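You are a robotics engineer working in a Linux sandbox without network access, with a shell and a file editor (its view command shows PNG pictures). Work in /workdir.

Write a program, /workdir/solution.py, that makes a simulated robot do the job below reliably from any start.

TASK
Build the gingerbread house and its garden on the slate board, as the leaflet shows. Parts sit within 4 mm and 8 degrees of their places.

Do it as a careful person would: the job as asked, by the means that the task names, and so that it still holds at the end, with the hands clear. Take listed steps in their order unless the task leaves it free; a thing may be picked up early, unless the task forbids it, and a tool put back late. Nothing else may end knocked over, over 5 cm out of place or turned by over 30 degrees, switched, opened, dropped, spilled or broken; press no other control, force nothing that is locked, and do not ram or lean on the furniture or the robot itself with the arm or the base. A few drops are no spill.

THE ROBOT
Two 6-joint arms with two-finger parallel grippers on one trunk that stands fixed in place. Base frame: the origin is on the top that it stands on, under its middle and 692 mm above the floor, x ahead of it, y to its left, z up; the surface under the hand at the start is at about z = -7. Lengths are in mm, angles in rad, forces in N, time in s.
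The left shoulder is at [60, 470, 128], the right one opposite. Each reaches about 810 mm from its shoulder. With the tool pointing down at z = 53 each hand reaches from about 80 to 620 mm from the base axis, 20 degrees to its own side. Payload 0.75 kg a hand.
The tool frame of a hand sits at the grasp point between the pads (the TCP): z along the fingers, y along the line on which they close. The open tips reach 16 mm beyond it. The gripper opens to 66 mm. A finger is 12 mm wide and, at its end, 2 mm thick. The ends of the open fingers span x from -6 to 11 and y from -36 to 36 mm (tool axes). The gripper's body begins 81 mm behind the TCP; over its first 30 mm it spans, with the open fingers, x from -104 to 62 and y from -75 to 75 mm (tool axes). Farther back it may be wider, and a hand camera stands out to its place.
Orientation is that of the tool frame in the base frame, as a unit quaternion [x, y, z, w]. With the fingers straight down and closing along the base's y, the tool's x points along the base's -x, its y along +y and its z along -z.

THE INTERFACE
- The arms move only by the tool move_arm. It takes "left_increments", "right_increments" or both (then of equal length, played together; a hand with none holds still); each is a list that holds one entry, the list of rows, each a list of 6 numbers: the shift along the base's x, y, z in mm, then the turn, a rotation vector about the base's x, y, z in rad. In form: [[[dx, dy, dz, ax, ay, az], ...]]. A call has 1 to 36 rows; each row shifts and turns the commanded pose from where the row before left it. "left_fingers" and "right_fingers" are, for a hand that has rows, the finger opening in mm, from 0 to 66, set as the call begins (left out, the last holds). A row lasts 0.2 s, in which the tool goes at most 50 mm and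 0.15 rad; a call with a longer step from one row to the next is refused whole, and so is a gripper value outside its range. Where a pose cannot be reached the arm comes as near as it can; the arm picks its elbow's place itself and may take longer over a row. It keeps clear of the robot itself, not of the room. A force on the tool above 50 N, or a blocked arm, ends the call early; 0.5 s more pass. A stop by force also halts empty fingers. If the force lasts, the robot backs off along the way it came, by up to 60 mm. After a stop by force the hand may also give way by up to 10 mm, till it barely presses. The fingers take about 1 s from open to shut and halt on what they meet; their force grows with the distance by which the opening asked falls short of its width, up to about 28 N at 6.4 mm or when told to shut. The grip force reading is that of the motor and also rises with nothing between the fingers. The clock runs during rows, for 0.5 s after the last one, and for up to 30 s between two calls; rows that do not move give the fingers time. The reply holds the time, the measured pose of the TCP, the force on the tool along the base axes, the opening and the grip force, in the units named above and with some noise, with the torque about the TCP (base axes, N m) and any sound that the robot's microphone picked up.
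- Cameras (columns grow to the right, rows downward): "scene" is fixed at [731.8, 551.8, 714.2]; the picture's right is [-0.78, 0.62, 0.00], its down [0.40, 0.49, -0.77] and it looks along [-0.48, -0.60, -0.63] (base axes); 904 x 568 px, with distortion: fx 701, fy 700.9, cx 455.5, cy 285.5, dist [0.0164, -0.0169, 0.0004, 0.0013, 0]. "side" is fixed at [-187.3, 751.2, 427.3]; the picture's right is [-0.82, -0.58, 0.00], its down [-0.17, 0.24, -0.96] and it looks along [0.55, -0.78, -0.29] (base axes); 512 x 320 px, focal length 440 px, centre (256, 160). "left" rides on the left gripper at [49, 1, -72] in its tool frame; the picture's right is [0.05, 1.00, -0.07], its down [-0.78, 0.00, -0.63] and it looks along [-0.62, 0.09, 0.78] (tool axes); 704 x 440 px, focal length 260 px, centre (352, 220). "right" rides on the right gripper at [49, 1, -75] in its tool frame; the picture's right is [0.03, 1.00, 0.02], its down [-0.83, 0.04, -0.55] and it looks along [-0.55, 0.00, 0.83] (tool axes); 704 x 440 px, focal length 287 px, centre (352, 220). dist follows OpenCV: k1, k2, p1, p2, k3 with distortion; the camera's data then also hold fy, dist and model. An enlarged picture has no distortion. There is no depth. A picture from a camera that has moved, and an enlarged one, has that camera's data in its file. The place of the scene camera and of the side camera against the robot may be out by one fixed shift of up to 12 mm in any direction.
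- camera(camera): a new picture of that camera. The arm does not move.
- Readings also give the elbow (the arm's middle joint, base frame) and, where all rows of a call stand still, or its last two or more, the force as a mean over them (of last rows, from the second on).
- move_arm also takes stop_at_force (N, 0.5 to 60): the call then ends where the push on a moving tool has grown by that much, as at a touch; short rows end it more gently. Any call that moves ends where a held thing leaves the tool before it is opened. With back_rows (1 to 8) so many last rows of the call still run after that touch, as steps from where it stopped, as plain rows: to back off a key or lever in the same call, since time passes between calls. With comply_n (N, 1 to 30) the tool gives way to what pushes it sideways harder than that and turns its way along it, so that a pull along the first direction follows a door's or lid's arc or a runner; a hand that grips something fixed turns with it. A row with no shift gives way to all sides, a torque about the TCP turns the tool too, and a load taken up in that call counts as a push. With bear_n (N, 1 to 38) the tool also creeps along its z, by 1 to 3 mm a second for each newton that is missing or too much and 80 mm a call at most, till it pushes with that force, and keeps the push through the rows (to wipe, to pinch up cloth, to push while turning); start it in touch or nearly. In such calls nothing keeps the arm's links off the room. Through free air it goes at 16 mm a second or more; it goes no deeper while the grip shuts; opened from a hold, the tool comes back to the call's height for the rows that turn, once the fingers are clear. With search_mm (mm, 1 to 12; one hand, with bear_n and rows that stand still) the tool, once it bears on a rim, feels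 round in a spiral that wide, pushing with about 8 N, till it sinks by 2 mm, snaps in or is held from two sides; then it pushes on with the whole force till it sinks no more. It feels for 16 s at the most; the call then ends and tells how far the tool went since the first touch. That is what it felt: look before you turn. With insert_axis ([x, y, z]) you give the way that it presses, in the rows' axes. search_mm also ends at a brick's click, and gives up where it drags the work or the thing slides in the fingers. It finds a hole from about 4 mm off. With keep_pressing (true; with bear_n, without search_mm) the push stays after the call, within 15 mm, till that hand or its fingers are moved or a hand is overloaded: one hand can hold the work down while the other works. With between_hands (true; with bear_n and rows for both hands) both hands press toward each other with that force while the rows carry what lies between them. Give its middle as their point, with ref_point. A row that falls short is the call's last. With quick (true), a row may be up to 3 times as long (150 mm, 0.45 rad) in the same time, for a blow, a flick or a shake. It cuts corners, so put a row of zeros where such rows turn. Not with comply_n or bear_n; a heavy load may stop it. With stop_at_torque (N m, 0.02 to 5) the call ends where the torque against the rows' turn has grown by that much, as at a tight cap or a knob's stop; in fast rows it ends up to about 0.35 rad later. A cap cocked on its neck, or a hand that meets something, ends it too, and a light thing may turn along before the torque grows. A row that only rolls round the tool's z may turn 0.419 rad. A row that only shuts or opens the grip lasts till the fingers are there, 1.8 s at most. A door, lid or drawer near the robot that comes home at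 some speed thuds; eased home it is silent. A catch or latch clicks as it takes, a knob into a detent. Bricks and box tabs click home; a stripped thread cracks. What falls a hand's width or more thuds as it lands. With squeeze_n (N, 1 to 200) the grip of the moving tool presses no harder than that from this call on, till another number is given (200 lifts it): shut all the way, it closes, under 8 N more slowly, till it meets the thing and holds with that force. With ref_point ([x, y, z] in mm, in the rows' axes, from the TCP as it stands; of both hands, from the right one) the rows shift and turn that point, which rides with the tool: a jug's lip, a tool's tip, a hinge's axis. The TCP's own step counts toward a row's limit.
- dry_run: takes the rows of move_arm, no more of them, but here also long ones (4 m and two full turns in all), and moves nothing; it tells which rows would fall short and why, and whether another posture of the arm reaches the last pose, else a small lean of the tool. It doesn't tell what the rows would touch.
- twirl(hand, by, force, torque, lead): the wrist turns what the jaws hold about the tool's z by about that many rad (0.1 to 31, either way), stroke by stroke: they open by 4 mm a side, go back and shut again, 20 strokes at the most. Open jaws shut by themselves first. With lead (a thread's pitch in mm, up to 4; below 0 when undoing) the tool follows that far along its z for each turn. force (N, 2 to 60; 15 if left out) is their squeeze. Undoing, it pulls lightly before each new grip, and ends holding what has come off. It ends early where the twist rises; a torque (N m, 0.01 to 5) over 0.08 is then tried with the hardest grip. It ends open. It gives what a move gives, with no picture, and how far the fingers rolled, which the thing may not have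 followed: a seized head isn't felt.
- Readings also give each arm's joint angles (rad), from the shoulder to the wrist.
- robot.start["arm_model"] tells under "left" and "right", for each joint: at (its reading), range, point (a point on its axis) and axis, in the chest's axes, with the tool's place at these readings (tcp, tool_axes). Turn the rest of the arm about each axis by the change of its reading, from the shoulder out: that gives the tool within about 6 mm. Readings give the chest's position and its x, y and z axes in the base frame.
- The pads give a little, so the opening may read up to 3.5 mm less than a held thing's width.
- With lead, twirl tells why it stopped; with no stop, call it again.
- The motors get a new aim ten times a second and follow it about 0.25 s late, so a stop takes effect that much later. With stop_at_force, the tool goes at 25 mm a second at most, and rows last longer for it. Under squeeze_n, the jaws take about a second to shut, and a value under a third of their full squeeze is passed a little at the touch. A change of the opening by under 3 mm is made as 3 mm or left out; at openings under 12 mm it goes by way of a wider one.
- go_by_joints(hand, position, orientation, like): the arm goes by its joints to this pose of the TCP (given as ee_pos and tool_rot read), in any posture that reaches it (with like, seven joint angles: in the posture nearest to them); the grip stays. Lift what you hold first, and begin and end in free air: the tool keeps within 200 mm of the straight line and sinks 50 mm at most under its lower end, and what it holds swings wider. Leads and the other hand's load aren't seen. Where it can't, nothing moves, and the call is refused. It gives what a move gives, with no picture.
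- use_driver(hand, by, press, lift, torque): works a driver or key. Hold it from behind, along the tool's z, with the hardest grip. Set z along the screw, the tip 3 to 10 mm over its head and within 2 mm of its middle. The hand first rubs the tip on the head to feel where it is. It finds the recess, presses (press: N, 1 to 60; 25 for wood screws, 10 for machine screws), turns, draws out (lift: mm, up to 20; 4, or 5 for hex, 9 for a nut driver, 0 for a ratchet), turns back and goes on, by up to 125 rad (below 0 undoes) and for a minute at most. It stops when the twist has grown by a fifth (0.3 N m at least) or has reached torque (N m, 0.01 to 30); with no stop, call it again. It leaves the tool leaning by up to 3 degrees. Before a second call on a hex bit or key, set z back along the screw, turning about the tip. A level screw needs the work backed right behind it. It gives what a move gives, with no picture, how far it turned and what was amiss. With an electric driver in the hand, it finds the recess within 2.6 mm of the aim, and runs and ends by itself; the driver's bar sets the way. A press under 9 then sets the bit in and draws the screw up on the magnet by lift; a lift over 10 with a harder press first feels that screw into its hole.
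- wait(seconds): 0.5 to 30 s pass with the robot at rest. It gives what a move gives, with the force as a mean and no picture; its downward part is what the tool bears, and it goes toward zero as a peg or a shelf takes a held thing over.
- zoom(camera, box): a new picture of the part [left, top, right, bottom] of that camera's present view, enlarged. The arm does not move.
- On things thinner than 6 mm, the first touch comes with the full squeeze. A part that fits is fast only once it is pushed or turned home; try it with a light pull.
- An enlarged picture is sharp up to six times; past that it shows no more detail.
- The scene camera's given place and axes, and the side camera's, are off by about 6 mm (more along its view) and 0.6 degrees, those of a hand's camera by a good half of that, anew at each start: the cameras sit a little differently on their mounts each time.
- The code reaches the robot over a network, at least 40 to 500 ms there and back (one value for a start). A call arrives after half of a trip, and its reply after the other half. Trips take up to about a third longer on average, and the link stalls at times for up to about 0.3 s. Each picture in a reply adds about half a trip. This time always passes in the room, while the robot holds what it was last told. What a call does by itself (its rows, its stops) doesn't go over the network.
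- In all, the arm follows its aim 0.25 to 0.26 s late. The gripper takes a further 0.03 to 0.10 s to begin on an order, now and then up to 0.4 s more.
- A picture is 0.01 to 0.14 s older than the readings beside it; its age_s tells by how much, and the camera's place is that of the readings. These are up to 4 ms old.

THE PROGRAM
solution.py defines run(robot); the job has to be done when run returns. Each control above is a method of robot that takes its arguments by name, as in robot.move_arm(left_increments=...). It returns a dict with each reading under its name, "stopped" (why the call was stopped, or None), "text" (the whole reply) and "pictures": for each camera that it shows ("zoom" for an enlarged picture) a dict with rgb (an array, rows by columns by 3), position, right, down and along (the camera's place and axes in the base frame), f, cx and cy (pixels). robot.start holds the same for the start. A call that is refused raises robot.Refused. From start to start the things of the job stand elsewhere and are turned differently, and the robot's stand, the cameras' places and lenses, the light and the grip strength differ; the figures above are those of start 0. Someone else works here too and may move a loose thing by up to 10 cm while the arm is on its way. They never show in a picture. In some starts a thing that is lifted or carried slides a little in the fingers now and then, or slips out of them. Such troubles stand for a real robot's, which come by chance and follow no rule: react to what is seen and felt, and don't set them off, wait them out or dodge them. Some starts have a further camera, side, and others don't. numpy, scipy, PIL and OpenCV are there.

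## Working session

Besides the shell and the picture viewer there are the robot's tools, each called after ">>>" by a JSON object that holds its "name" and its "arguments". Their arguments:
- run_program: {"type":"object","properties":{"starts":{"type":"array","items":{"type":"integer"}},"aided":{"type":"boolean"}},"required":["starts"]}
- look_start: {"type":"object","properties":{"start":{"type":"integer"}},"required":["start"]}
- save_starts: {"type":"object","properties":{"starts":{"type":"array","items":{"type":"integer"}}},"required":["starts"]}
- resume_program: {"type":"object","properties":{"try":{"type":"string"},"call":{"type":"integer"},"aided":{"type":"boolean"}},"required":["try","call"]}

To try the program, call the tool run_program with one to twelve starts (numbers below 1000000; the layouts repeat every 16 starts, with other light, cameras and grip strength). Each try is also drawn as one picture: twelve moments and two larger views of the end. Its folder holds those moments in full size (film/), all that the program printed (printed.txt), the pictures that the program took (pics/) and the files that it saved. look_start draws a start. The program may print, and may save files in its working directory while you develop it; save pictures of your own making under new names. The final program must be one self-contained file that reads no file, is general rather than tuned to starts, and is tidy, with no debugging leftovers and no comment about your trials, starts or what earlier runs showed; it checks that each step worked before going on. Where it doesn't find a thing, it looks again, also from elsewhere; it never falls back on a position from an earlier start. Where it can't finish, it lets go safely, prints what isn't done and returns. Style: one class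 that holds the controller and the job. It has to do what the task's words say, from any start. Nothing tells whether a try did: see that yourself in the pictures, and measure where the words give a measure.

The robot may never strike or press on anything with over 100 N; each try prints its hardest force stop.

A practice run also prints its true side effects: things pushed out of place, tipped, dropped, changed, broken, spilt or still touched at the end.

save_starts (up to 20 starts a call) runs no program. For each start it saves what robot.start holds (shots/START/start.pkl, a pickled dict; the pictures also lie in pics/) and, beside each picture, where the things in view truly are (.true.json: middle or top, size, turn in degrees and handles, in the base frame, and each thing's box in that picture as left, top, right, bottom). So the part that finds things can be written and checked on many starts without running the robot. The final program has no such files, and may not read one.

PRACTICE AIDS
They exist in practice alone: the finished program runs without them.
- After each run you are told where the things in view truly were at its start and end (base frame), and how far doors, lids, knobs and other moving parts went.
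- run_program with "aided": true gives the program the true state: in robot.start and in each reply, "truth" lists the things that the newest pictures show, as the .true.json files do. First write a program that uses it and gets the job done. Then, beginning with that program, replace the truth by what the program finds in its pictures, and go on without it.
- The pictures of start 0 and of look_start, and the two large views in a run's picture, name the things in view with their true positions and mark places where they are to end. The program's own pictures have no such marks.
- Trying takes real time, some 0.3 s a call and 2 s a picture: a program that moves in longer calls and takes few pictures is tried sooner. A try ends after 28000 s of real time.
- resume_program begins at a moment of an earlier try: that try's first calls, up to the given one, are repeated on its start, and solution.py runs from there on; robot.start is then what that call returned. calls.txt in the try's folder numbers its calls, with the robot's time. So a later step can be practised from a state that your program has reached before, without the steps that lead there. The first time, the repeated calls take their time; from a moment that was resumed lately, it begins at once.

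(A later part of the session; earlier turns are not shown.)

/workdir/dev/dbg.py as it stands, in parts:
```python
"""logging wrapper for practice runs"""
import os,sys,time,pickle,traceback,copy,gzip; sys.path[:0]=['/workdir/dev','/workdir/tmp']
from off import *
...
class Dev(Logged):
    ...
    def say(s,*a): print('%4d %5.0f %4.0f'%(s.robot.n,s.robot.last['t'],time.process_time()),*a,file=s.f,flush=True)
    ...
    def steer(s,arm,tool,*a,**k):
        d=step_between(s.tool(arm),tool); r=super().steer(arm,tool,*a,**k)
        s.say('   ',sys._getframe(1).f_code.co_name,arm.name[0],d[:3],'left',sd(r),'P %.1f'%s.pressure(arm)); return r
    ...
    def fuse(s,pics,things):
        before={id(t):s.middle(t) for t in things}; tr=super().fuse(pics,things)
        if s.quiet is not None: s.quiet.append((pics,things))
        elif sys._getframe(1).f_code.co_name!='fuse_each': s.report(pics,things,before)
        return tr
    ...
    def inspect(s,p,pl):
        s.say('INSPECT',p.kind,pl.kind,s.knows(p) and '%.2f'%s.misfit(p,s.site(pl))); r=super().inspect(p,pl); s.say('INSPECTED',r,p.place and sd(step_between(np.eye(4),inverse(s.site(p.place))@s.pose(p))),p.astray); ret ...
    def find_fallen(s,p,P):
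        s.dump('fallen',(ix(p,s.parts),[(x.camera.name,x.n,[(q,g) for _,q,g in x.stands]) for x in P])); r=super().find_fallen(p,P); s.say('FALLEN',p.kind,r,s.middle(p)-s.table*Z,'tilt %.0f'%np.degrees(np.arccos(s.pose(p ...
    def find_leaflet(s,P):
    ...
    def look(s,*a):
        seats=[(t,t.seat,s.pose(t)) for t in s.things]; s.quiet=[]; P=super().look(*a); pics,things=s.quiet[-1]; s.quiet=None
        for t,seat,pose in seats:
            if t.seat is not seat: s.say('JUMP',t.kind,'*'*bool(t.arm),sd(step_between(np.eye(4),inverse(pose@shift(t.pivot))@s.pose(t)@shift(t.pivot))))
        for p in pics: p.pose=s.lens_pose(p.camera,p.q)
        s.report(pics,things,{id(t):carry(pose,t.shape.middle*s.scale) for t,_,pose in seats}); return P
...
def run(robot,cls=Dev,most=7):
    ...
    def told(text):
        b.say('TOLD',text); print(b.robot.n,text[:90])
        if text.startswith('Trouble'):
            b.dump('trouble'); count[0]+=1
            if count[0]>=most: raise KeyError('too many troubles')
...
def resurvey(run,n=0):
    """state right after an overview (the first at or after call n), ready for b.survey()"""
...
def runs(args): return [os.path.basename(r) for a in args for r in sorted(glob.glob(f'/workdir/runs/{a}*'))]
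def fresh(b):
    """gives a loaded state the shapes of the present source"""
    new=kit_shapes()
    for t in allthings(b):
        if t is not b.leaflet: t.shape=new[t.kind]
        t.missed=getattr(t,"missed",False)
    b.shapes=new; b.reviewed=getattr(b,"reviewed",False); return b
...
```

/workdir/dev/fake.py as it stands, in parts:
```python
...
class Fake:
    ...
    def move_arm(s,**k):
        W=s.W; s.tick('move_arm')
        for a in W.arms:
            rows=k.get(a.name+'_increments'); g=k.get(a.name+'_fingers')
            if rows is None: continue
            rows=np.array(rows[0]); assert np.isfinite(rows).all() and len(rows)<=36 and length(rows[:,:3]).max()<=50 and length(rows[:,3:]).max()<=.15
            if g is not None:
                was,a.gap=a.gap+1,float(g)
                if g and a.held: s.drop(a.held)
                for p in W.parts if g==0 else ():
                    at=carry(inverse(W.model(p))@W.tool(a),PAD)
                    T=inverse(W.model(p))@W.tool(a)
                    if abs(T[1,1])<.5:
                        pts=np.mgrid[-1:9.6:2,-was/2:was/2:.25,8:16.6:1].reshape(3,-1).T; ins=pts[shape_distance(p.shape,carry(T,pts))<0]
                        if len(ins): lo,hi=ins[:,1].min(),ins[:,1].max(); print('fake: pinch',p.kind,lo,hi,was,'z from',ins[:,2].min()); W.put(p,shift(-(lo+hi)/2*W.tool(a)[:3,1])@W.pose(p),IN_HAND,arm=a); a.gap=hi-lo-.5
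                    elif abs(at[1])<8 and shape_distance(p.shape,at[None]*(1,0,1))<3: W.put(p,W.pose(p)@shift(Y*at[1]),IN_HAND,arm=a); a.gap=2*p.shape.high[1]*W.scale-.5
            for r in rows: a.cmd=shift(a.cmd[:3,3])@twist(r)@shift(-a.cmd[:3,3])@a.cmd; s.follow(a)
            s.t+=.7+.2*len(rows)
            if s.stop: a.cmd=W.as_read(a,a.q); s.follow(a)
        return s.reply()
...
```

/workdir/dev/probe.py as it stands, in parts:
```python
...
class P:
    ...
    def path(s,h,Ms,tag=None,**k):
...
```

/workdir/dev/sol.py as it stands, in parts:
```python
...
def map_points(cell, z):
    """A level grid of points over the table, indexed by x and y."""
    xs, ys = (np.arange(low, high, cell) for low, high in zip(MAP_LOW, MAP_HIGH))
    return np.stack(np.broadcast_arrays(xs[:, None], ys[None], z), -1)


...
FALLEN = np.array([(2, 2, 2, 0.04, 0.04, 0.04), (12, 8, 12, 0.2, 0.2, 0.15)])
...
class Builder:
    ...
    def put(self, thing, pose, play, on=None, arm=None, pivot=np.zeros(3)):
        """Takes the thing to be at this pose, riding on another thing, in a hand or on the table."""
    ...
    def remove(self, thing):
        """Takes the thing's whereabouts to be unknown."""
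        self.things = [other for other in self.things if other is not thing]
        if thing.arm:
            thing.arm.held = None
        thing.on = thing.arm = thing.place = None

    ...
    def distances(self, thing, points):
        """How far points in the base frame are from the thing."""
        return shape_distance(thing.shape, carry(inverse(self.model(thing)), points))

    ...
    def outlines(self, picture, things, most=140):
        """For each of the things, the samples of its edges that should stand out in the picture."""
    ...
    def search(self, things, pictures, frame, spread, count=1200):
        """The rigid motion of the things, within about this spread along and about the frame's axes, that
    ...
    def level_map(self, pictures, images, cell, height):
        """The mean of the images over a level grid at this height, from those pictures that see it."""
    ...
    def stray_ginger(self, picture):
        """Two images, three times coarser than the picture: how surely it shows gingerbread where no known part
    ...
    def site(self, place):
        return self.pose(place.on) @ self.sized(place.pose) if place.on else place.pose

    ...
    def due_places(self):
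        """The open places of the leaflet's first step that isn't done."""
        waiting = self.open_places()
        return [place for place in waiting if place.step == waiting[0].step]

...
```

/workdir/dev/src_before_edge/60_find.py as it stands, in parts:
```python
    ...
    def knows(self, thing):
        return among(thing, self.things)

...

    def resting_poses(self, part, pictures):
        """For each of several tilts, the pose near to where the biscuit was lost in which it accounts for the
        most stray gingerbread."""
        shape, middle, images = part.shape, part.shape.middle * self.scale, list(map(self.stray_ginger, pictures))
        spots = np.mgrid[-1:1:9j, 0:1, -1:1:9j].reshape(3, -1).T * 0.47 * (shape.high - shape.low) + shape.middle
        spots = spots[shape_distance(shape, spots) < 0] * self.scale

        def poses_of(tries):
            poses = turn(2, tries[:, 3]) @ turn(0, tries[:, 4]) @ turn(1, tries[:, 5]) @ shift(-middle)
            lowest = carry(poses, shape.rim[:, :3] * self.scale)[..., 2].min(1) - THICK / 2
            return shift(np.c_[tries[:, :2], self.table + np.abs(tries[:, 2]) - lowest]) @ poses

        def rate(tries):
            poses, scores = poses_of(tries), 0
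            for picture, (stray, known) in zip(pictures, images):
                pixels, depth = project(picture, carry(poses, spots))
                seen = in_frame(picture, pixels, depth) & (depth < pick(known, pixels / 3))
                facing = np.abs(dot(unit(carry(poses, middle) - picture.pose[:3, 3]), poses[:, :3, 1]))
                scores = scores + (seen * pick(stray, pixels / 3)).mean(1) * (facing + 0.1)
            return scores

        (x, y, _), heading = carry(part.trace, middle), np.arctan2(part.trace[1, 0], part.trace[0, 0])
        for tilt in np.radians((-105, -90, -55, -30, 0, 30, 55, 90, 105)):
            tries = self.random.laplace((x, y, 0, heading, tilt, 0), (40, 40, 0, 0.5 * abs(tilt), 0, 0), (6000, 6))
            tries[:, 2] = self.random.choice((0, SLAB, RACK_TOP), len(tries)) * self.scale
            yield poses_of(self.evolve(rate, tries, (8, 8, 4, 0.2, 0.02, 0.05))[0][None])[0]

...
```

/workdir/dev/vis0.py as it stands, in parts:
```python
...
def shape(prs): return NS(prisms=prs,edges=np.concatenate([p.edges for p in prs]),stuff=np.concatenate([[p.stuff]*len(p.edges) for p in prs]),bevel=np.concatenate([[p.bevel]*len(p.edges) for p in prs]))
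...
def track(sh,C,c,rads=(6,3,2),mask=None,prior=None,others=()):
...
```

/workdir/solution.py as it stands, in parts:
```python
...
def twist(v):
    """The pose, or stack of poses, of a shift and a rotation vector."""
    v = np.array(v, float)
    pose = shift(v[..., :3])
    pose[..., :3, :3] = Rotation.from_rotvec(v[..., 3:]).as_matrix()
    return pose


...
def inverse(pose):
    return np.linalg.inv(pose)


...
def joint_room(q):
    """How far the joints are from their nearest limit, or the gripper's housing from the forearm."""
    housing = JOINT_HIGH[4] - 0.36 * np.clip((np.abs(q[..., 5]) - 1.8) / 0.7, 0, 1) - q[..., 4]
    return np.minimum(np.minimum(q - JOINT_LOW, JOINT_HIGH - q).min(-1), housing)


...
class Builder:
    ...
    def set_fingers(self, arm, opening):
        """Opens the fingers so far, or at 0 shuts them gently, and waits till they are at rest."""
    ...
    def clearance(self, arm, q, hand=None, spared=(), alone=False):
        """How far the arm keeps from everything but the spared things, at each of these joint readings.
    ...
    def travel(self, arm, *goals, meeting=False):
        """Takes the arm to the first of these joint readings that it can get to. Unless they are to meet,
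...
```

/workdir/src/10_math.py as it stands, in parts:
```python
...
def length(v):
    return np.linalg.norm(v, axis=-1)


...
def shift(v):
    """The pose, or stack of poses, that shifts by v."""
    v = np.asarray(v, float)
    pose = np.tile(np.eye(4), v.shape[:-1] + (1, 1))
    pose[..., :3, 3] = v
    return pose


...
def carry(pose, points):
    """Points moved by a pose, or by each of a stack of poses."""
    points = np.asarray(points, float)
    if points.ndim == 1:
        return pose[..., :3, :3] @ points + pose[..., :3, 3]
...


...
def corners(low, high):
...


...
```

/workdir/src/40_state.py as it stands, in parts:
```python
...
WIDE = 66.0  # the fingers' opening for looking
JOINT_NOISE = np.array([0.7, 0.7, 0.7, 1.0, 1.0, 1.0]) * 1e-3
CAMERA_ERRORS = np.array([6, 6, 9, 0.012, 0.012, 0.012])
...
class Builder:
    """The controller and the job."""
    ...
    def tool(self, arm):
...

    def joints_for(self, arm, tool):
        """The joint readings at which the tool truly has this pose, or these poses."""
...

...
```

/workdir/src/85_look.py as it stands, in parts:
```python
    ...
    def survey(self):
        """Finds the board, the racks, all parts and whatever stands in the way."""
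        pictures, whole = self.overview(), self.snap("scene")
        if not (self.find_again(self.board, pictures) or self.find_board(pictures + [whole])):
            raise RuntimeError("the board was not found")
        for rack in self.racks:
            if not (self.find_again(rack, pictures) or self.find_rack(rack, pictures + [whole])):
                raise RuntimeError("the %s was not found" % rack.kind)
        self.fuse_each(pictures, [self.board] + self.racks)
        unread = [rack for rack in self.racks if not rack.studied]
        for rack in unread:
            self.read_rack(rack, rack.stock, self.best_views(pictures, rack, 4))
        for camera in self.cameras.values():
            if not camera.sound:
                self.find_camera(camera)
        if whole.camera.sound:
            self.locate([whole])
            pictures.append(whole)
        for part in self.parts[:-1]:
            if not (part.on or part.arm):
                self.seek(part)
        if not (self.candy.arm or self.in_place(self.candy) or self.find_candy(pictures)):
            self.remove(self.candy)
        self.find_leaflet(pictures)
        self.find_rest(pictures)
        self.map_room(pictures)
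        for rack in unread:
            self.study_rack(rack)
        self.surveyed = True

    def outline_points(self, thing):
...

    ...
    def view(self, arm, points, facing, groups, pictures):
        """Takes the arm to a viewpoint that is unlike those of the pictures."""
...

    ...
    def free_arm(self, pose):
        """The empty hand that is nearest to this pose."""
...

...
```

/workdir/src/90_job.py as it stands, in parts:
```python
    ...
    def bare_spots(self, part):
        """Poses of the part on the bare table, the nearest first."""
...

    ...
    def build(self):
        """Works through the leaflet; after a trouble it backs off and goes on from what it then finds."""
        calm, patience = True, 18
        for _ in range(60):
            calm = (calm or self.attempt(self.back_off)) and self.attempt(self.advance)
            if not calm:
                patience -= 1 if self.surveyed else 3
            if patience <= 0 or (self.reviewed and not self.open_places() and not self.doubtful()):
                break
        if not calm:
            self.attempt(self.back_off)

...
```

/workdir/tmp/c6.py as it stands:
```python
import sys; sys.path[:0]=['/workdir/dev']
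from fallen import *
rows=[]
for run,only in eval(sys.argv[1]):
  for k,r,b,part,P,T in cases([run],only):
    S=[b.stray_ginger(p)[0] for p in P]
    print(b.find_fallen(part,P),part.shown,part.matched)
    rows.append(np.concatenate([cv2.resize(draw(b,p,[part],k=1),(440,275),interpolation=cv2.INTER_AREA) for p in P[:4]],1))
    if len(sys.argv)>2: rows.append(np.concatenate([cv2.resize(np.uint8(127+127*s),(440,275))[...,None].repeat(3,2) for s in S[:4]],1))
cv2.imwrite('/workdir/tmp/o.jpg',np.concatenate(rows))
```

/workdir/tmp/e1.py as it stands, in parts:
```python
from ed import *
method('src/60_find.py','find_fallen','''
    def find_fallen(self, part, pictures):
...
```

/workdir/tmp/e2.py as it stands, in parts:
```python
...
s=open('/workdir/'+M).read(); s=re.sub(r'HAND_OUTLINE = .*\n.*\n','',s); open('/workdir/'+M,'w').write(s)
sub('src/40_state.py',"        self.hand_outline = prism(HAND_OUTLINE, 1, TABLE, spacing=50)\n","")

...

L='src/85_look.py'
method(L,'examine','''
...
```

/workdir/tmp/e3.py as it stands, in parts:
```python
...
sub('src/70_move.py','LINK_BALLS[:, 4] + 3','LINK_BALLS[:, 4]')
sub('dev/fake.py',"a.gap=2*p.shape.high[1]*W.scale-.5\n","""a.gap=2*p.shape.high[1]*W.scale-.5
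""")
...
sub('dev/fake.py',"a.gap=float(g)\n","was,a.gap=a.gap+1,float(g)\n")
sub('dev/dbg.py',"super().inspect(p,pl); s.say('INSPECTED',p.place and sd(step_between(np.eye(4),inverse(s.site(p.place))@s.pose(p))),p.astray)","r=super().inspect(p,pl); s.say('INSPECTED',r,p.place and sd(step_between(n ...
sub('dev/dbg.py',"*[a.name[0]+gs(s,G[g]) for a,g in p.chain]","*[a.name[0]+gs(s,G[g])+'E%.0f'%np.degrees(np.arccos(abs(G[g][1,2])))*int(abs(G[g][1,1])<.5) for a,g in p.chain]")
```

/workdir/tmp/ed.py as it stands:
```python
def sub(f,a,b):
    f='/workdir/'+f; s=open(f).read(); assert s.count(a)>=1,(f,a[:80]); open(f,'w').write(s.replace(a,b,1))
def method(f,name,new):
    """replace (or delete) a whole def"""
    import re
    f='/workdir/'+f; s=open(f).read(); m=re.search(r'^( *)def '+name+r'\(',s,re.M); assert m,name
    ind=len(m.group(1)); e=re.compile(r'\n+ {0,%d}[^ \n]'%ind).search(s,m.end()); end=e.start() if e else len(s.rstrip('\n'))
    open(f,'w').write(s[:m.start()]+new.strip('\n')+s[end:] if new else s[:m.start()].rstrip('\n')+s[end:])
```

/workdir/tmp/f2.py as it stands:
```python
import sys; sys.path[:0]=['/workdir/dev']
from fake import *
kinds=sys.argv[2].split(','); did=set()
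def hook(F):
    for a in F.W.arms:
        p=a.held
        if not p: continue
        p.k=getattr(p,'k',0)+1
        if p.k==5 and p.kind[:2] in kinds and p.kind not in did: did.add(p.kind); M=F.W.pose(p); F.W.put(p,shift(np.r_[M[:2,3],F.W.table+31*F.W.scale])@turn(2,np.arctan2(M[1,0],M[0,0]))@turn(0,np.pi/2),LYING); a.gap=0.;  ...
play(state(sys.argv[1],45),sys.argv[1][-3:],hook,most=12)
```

View /workdir/tmp/o.jpg

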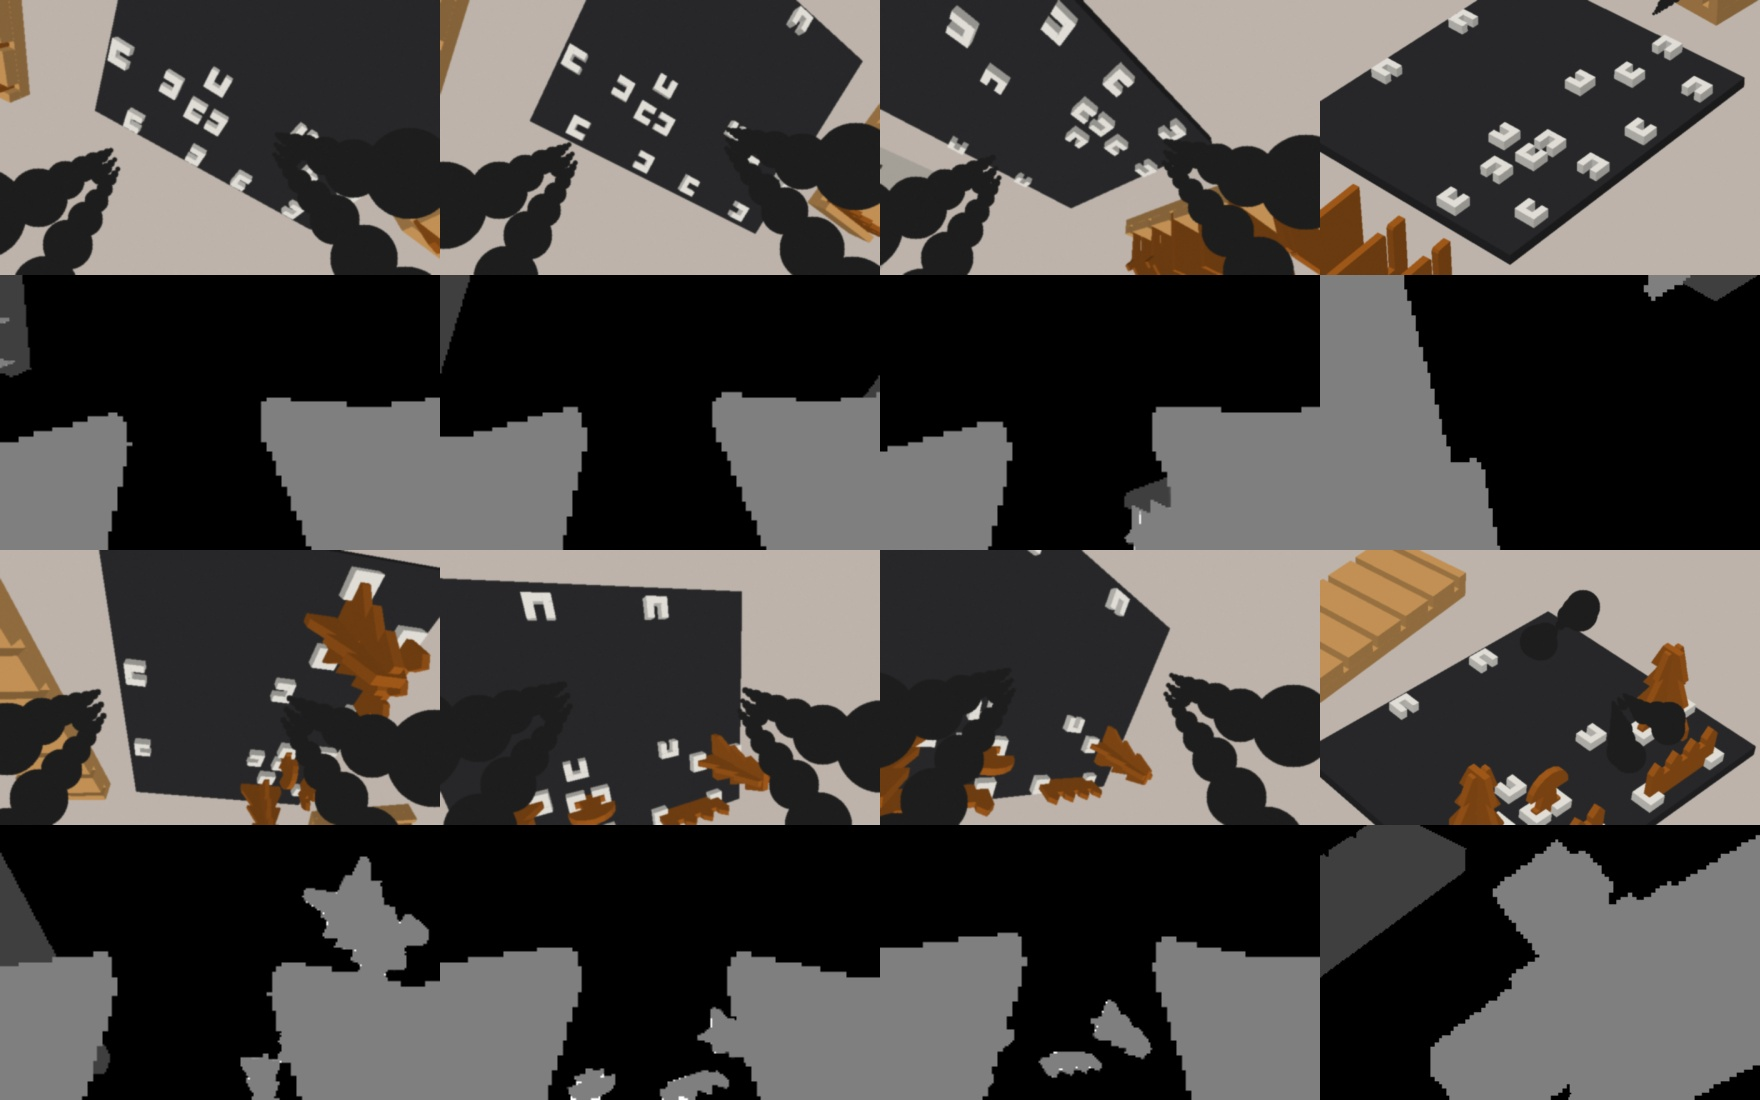

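```bash
cd /workdir && cat > tmp/c7.py <<'E'
import sys; sys.path[:0]=['/workdir/dev']
from dbg import *
out=[]
for r in runs(['031']):
    b,P=resurvey(r,60); fresh(b); t0=time.time()
    strays=[cv2.resize(b.stray_ginger(p)[0],None,fx=3,fy=3) for p in P]
    m=cv2.GaussianBlur(b.level_map(P,strays,8,20),(0,0),1); print(r,m.max(),time.time()-t0)
    rgb=np.stack([b.level_map(P,[p.rgb[...,c] for p in P],8,20) for c in (2,1,0)],-1)
    out.append(cv2.resize(np.concatenate([rgb,np.clip(m*255,0,255)[...,None].repeat(3,2)],1),None,fx=2.5,fy=2.5))
out+= [out[0]*0]*(len(out)%2)
cv2.imwrite('/workdir/tmp/o.jpg',np.concatenate([np.concatenate(out[i:i+2],1) for i in range(0,len(out),2)]))
E
python3 tmp/c7.py
```

```text
031_start104 0.5622419 1.775047779083252
031_start105 0.96759 1.3441059589385986
031_start108 0.9321707 1.3172142505645752
031_start109 0.97327775 1.0136384963989258
031_start110 0.94285387 1.2182841300964355
031_start111 0.8466195 1.5473134517669678
031_start112 0.6827394 1.7062697410583496
031_start113 0.9092775 1.5100340843200684
031_start115 0.96173656 1.3636958599090576[ WARN:0@23.257] global loadsave.cpp:1063 imwrite_ Unsupported depth image for selected encoder is fallbacked to CV_8U.
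```

View /workdir/tmp/o.jpg

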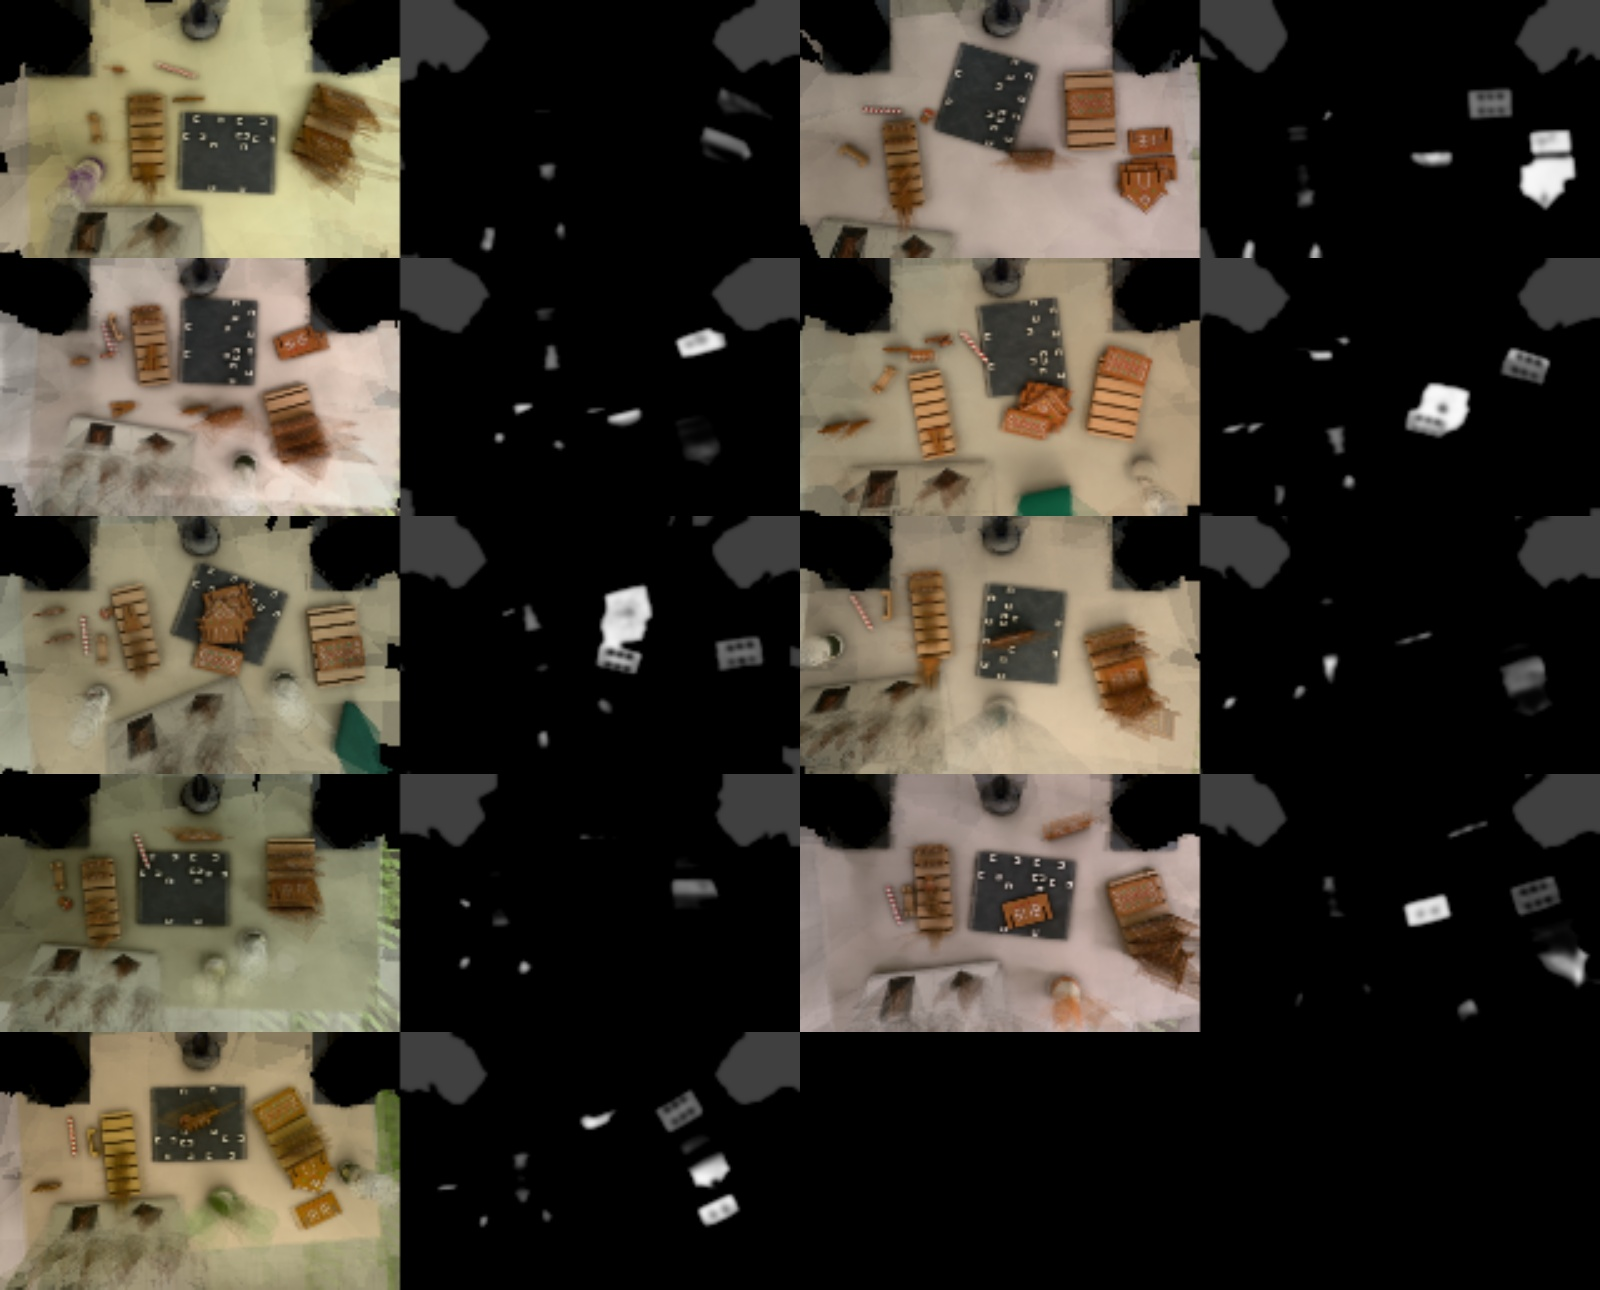

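```bash
cd /workdir && cat > tmp/e4.py <<'E'
from ed import *
F='src/60_find.py'; L='src/85_look.py'
sub(F,'''    def resting_poses(self, part, pictures):
        """For each of several tilts, the pose near to where the biscuit was lost in which it accounts for the
        most stray gingerbread."""
''','''    def stray_spot(self, pictures, near):
        """One of the spots at which the pictures show stray gingerbread; the nearer, the likelier."""
        images = [cv2.resize(self.stray_ginger(picture)[0] + 1, None, fx=3, fy=3) for picture in pictures]
        spots = map_points(8, self.table).reshape(-1, 3)
        odds = self.level_map(pictures, images, 8, 20).ravel() ** 6 * np.exp(-length(spots - near) / 100)
        return self.random.choice(spots, p=odds / odds.sum())

    def resting_poses(self, part, pictures, x, y):
        """For each of several tilts, the pose about x and y in which a lost biscuit accounts for the most stray
        gingerbread."""
''')
sub(F,"(x, y, _), heading = carry(part.trace, middle), np","heading = np")
method(F,'find_fallen','''
    def find_fallen(self, part, pictures, x, y):
        """Finds a lost biscuit about x and y, however it has come to stand, lean or lie."""
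        middle, results = part.shape.middle * self.scale, []
        others = [other for other in self.parts if self.knows(other)]
        for pose in list(self.resting_poses(part, pictures, x, y)):
            for _ in range(3):
                self.put(part, pose, FALLEN, pivot=middle)
                motion, score = self.search([part], pictures, pose @ shift(middle), FALLEN[1])
                pose = motion @ pose
            if all(np.median(self.distances(other, self.outline_points(part))) > 3 for other in others):
                shown = sum(len(track.cues) for picture in pictures for track in self.outlines(picture, [part]))
                results.append(((score - 0.25) * shown, pose))
        if not results:
            return False
        self.put(part, max(results, key=lambda result: result[0])[1], FALLEN, pivot=middle)
        self.fuse(pictures, [part])
        return part.shown > 120 and part.matched > 0.6
''')
method(L,'seek','''
    def seek(self, part, overview):
        """Looks for a lost biscuit: in a slot or a place where it was lost, fallen there, or fallen elsewhere."""
        self.remove(part)
        last = carry(part.trace, part.shape.middle)
        for place in [part.slot] + [place for place in self.due_places() if place.kind == part.kind]:
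            if length(self.site(place)[:2, 3] - last[:2]) < 40 and self.inspect(part, place) and part.matched > 0.6:
                return
            self.remove(part)
        for x, y, _ in (last, self.stray_spot(overview, last)):
            arm, pictures = self.free_arm(shift((x, y, 0))), []
            points = corners((-70, -70, 0), (70, 70, 60)) + (x, y, self.table)
            for names in 3 * [[arm.name]] + [self.cameras]:
                self.view(arm, points, Z, [], pictures)
                pictures += self.look(names, points)
            if self.find_fallen(part, pictures, x, y):
                return
            self.remove(part)
''')
sub(L,"self.seek(part)","self.seek(part, pictures)")
sub('dev/dbg.py','def find_fallen(s,p,P):','def find_fallen(s,p,P,*xy):\n        p.spot=xy'); sub('dev/dbg.py','find_fallen(p,P)','find_fallen(p,P,*xy)')
sub('tmp/c6.py','find_fallen(part,P)','find_fallen(part,P,*part.spot)')
sub('tmp/c3.py','find_fallen(part,P)','find_fallen(part,P,*carry(part.trace,part.shape.middle)[:2])')
sub('dev/fake.py','for r in rows: a.cmd','for r in rows[:1 if s.stop else 99]: a.cmd')
E
(cd tmp; python3 e4.py); ./build.sh; export OMP_NUM_THREADS=1; (python3 tmp/f2.py 021_start139 to,up,ga > tmp/o1 2>&1 &  python3 tmp/f2.py 021_start140 fe,si > tmp/o2 2>&1; wait); cat tmp/o1 tmp/o2;  python3 tmp/m1.py
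```

```text
54 Trouble: an arm was stopped: the held thing left the tool
fake: pinch toadstool -20.11709414612735 20.13290585387265 49.2341882922547 z from 11.0
fake: pinch toadstool -20.125 20.125 40.75 z from 11.0
362 Trouble: an arm was stopped: the held thing left the tool
fake: pinch upper tree half -22.32178433246414 21.92821566753586 53.14356866492828 z from 8.0
fake: pinch upper tree half -22.125 22.125 44.75 z from 8.0
665 Trouble: an arm was stopped: the held thing left the tool
fake: pinch gable -4.656415181851898 5.093584818148102 17.812830363703796 z from 8.0
fake: pinch gable -4.875 4.875 10.25 z from 8.0
1011 All parts are in their places.
real 248 cpu 246 open 0
139 calls 1011 off: []
96 Trouble: an arm was stopped: the held thing left the tool
fake: pinch fence -18.180566835101853 17.319433164898147 45.36113367020371 z from 8.0
fake: pinch fence -17.75 17.75 36.0 z from 8.0
502 Trouble: an arm was stopped: the held thing left the tool
fake: pinch side wall -6.2715678547501295 6.4784321452498705 21.04313570950026 z from 11.0
fake: pinch side wall -6.375 6.375 13.25 z from 11.0
925 All parts are in their places.
real 226 cpu 222 open 0
140 calls 925 off: []
import 95/95 anon 44
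pics 226/226 anon 171
find_board 234/263 anon 177 2.0
find_rack 244/267 anon 185 2.9
find_rack 244/267 anon 185 3.4
read_rack 244/267 anon 185 4.7
read_rack 244/267 anon 185 5.6
find_camera 235/267 anon 176 6.0
find_camera 232/267 anon 173 6.3
find_candy 243/280 anon 184 7.7
find_leaflet 280/292 anon 220 13.6
find_rest 280/292 anon 220 14.0
map_room 326/372 anon 266 15.9
```

```bash
cd /workdir && cat > dev/probe_recover.py <<'E'
import sys; sys.path.insert(0,'/workdir/dev')
from dbg import *
import dbg
rng=np.random.default_rng(int(os.getcwd().split('start')[-1].split('_')[-1]))
SPARED=('roof panel','candy stick'); ODDS=.35
def grasp(s,arm,part,g):
    fresh_=bool(part.on) and not getattr(part,'tried',0); Builder.grasp(s,arm,part,g); part.tried=1
    if fresh_ and part.kind not in SPARED and rng.random()<ODDS:
        sg=rng.choice((-1,1)); M=s.pose(part); s.say('DROP',part.kind)
        if rng.random()<.25:
            a=s.tool(arm); goals=[s.joints_for(arm,shift((p[:3,3]-a[:3,3])*(1,1,0))@a) for p in s.bare_spots(part)]
            goals=[q for q in goals if joint_room(q)>.03 and s.clearance(arm,q[None],alone=True)[0]>12][:4]
            if goals: s.travel(arm,*goals); M=s.pose(part)
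        goal=M@twist((rng.uniform(-8,8),sg*rng.uniform(-9,9),8,sg*rng.uniform(.12,.25),rng.uniform(-.15,.15),rng.uniform(-.15,.15)))@inverse(M)@s.tool(arm)
        if joint_room(s.joints_for(arm,goal))>0: s.steer(arm,goal)
        s.set_fingers(arm,30); s.steer(arm,s.tool(arm)@shift(-20*Z)); raise RuntimeError('let fall: '+part.kind)
def run(robot):
    Dev.grasp=grasp; dbg.run(robot,most=14)
E
sed -i 's/calm, patience = True, 18/calm, patience = True, PATIENCE/' src/90_job.py && python3 - <<'E'
import sys; sys.path.insert(0,'tmp')
from ed import *
sub('src/40_state.py',"JOINT_NOISE = ","PATIENCE = 24  # how many troubles are put up with; one that calls for a new survey counts three times\nJOINT_NOISE = ")
sub('dev/probe_recover.py',"    Dev.grasp=grasp;","    import sol; sol.PATIENCE=99; Dev.grasp=grasp;")
sub('dev/dbg.py',"print(b.robot.n,text[:90])","print(b.robot.n,text.replace('Trouble: ','')[:60])")
E
./build.sh; cp dev/probe_recover.py solution.py
```

```text
(no output)
```

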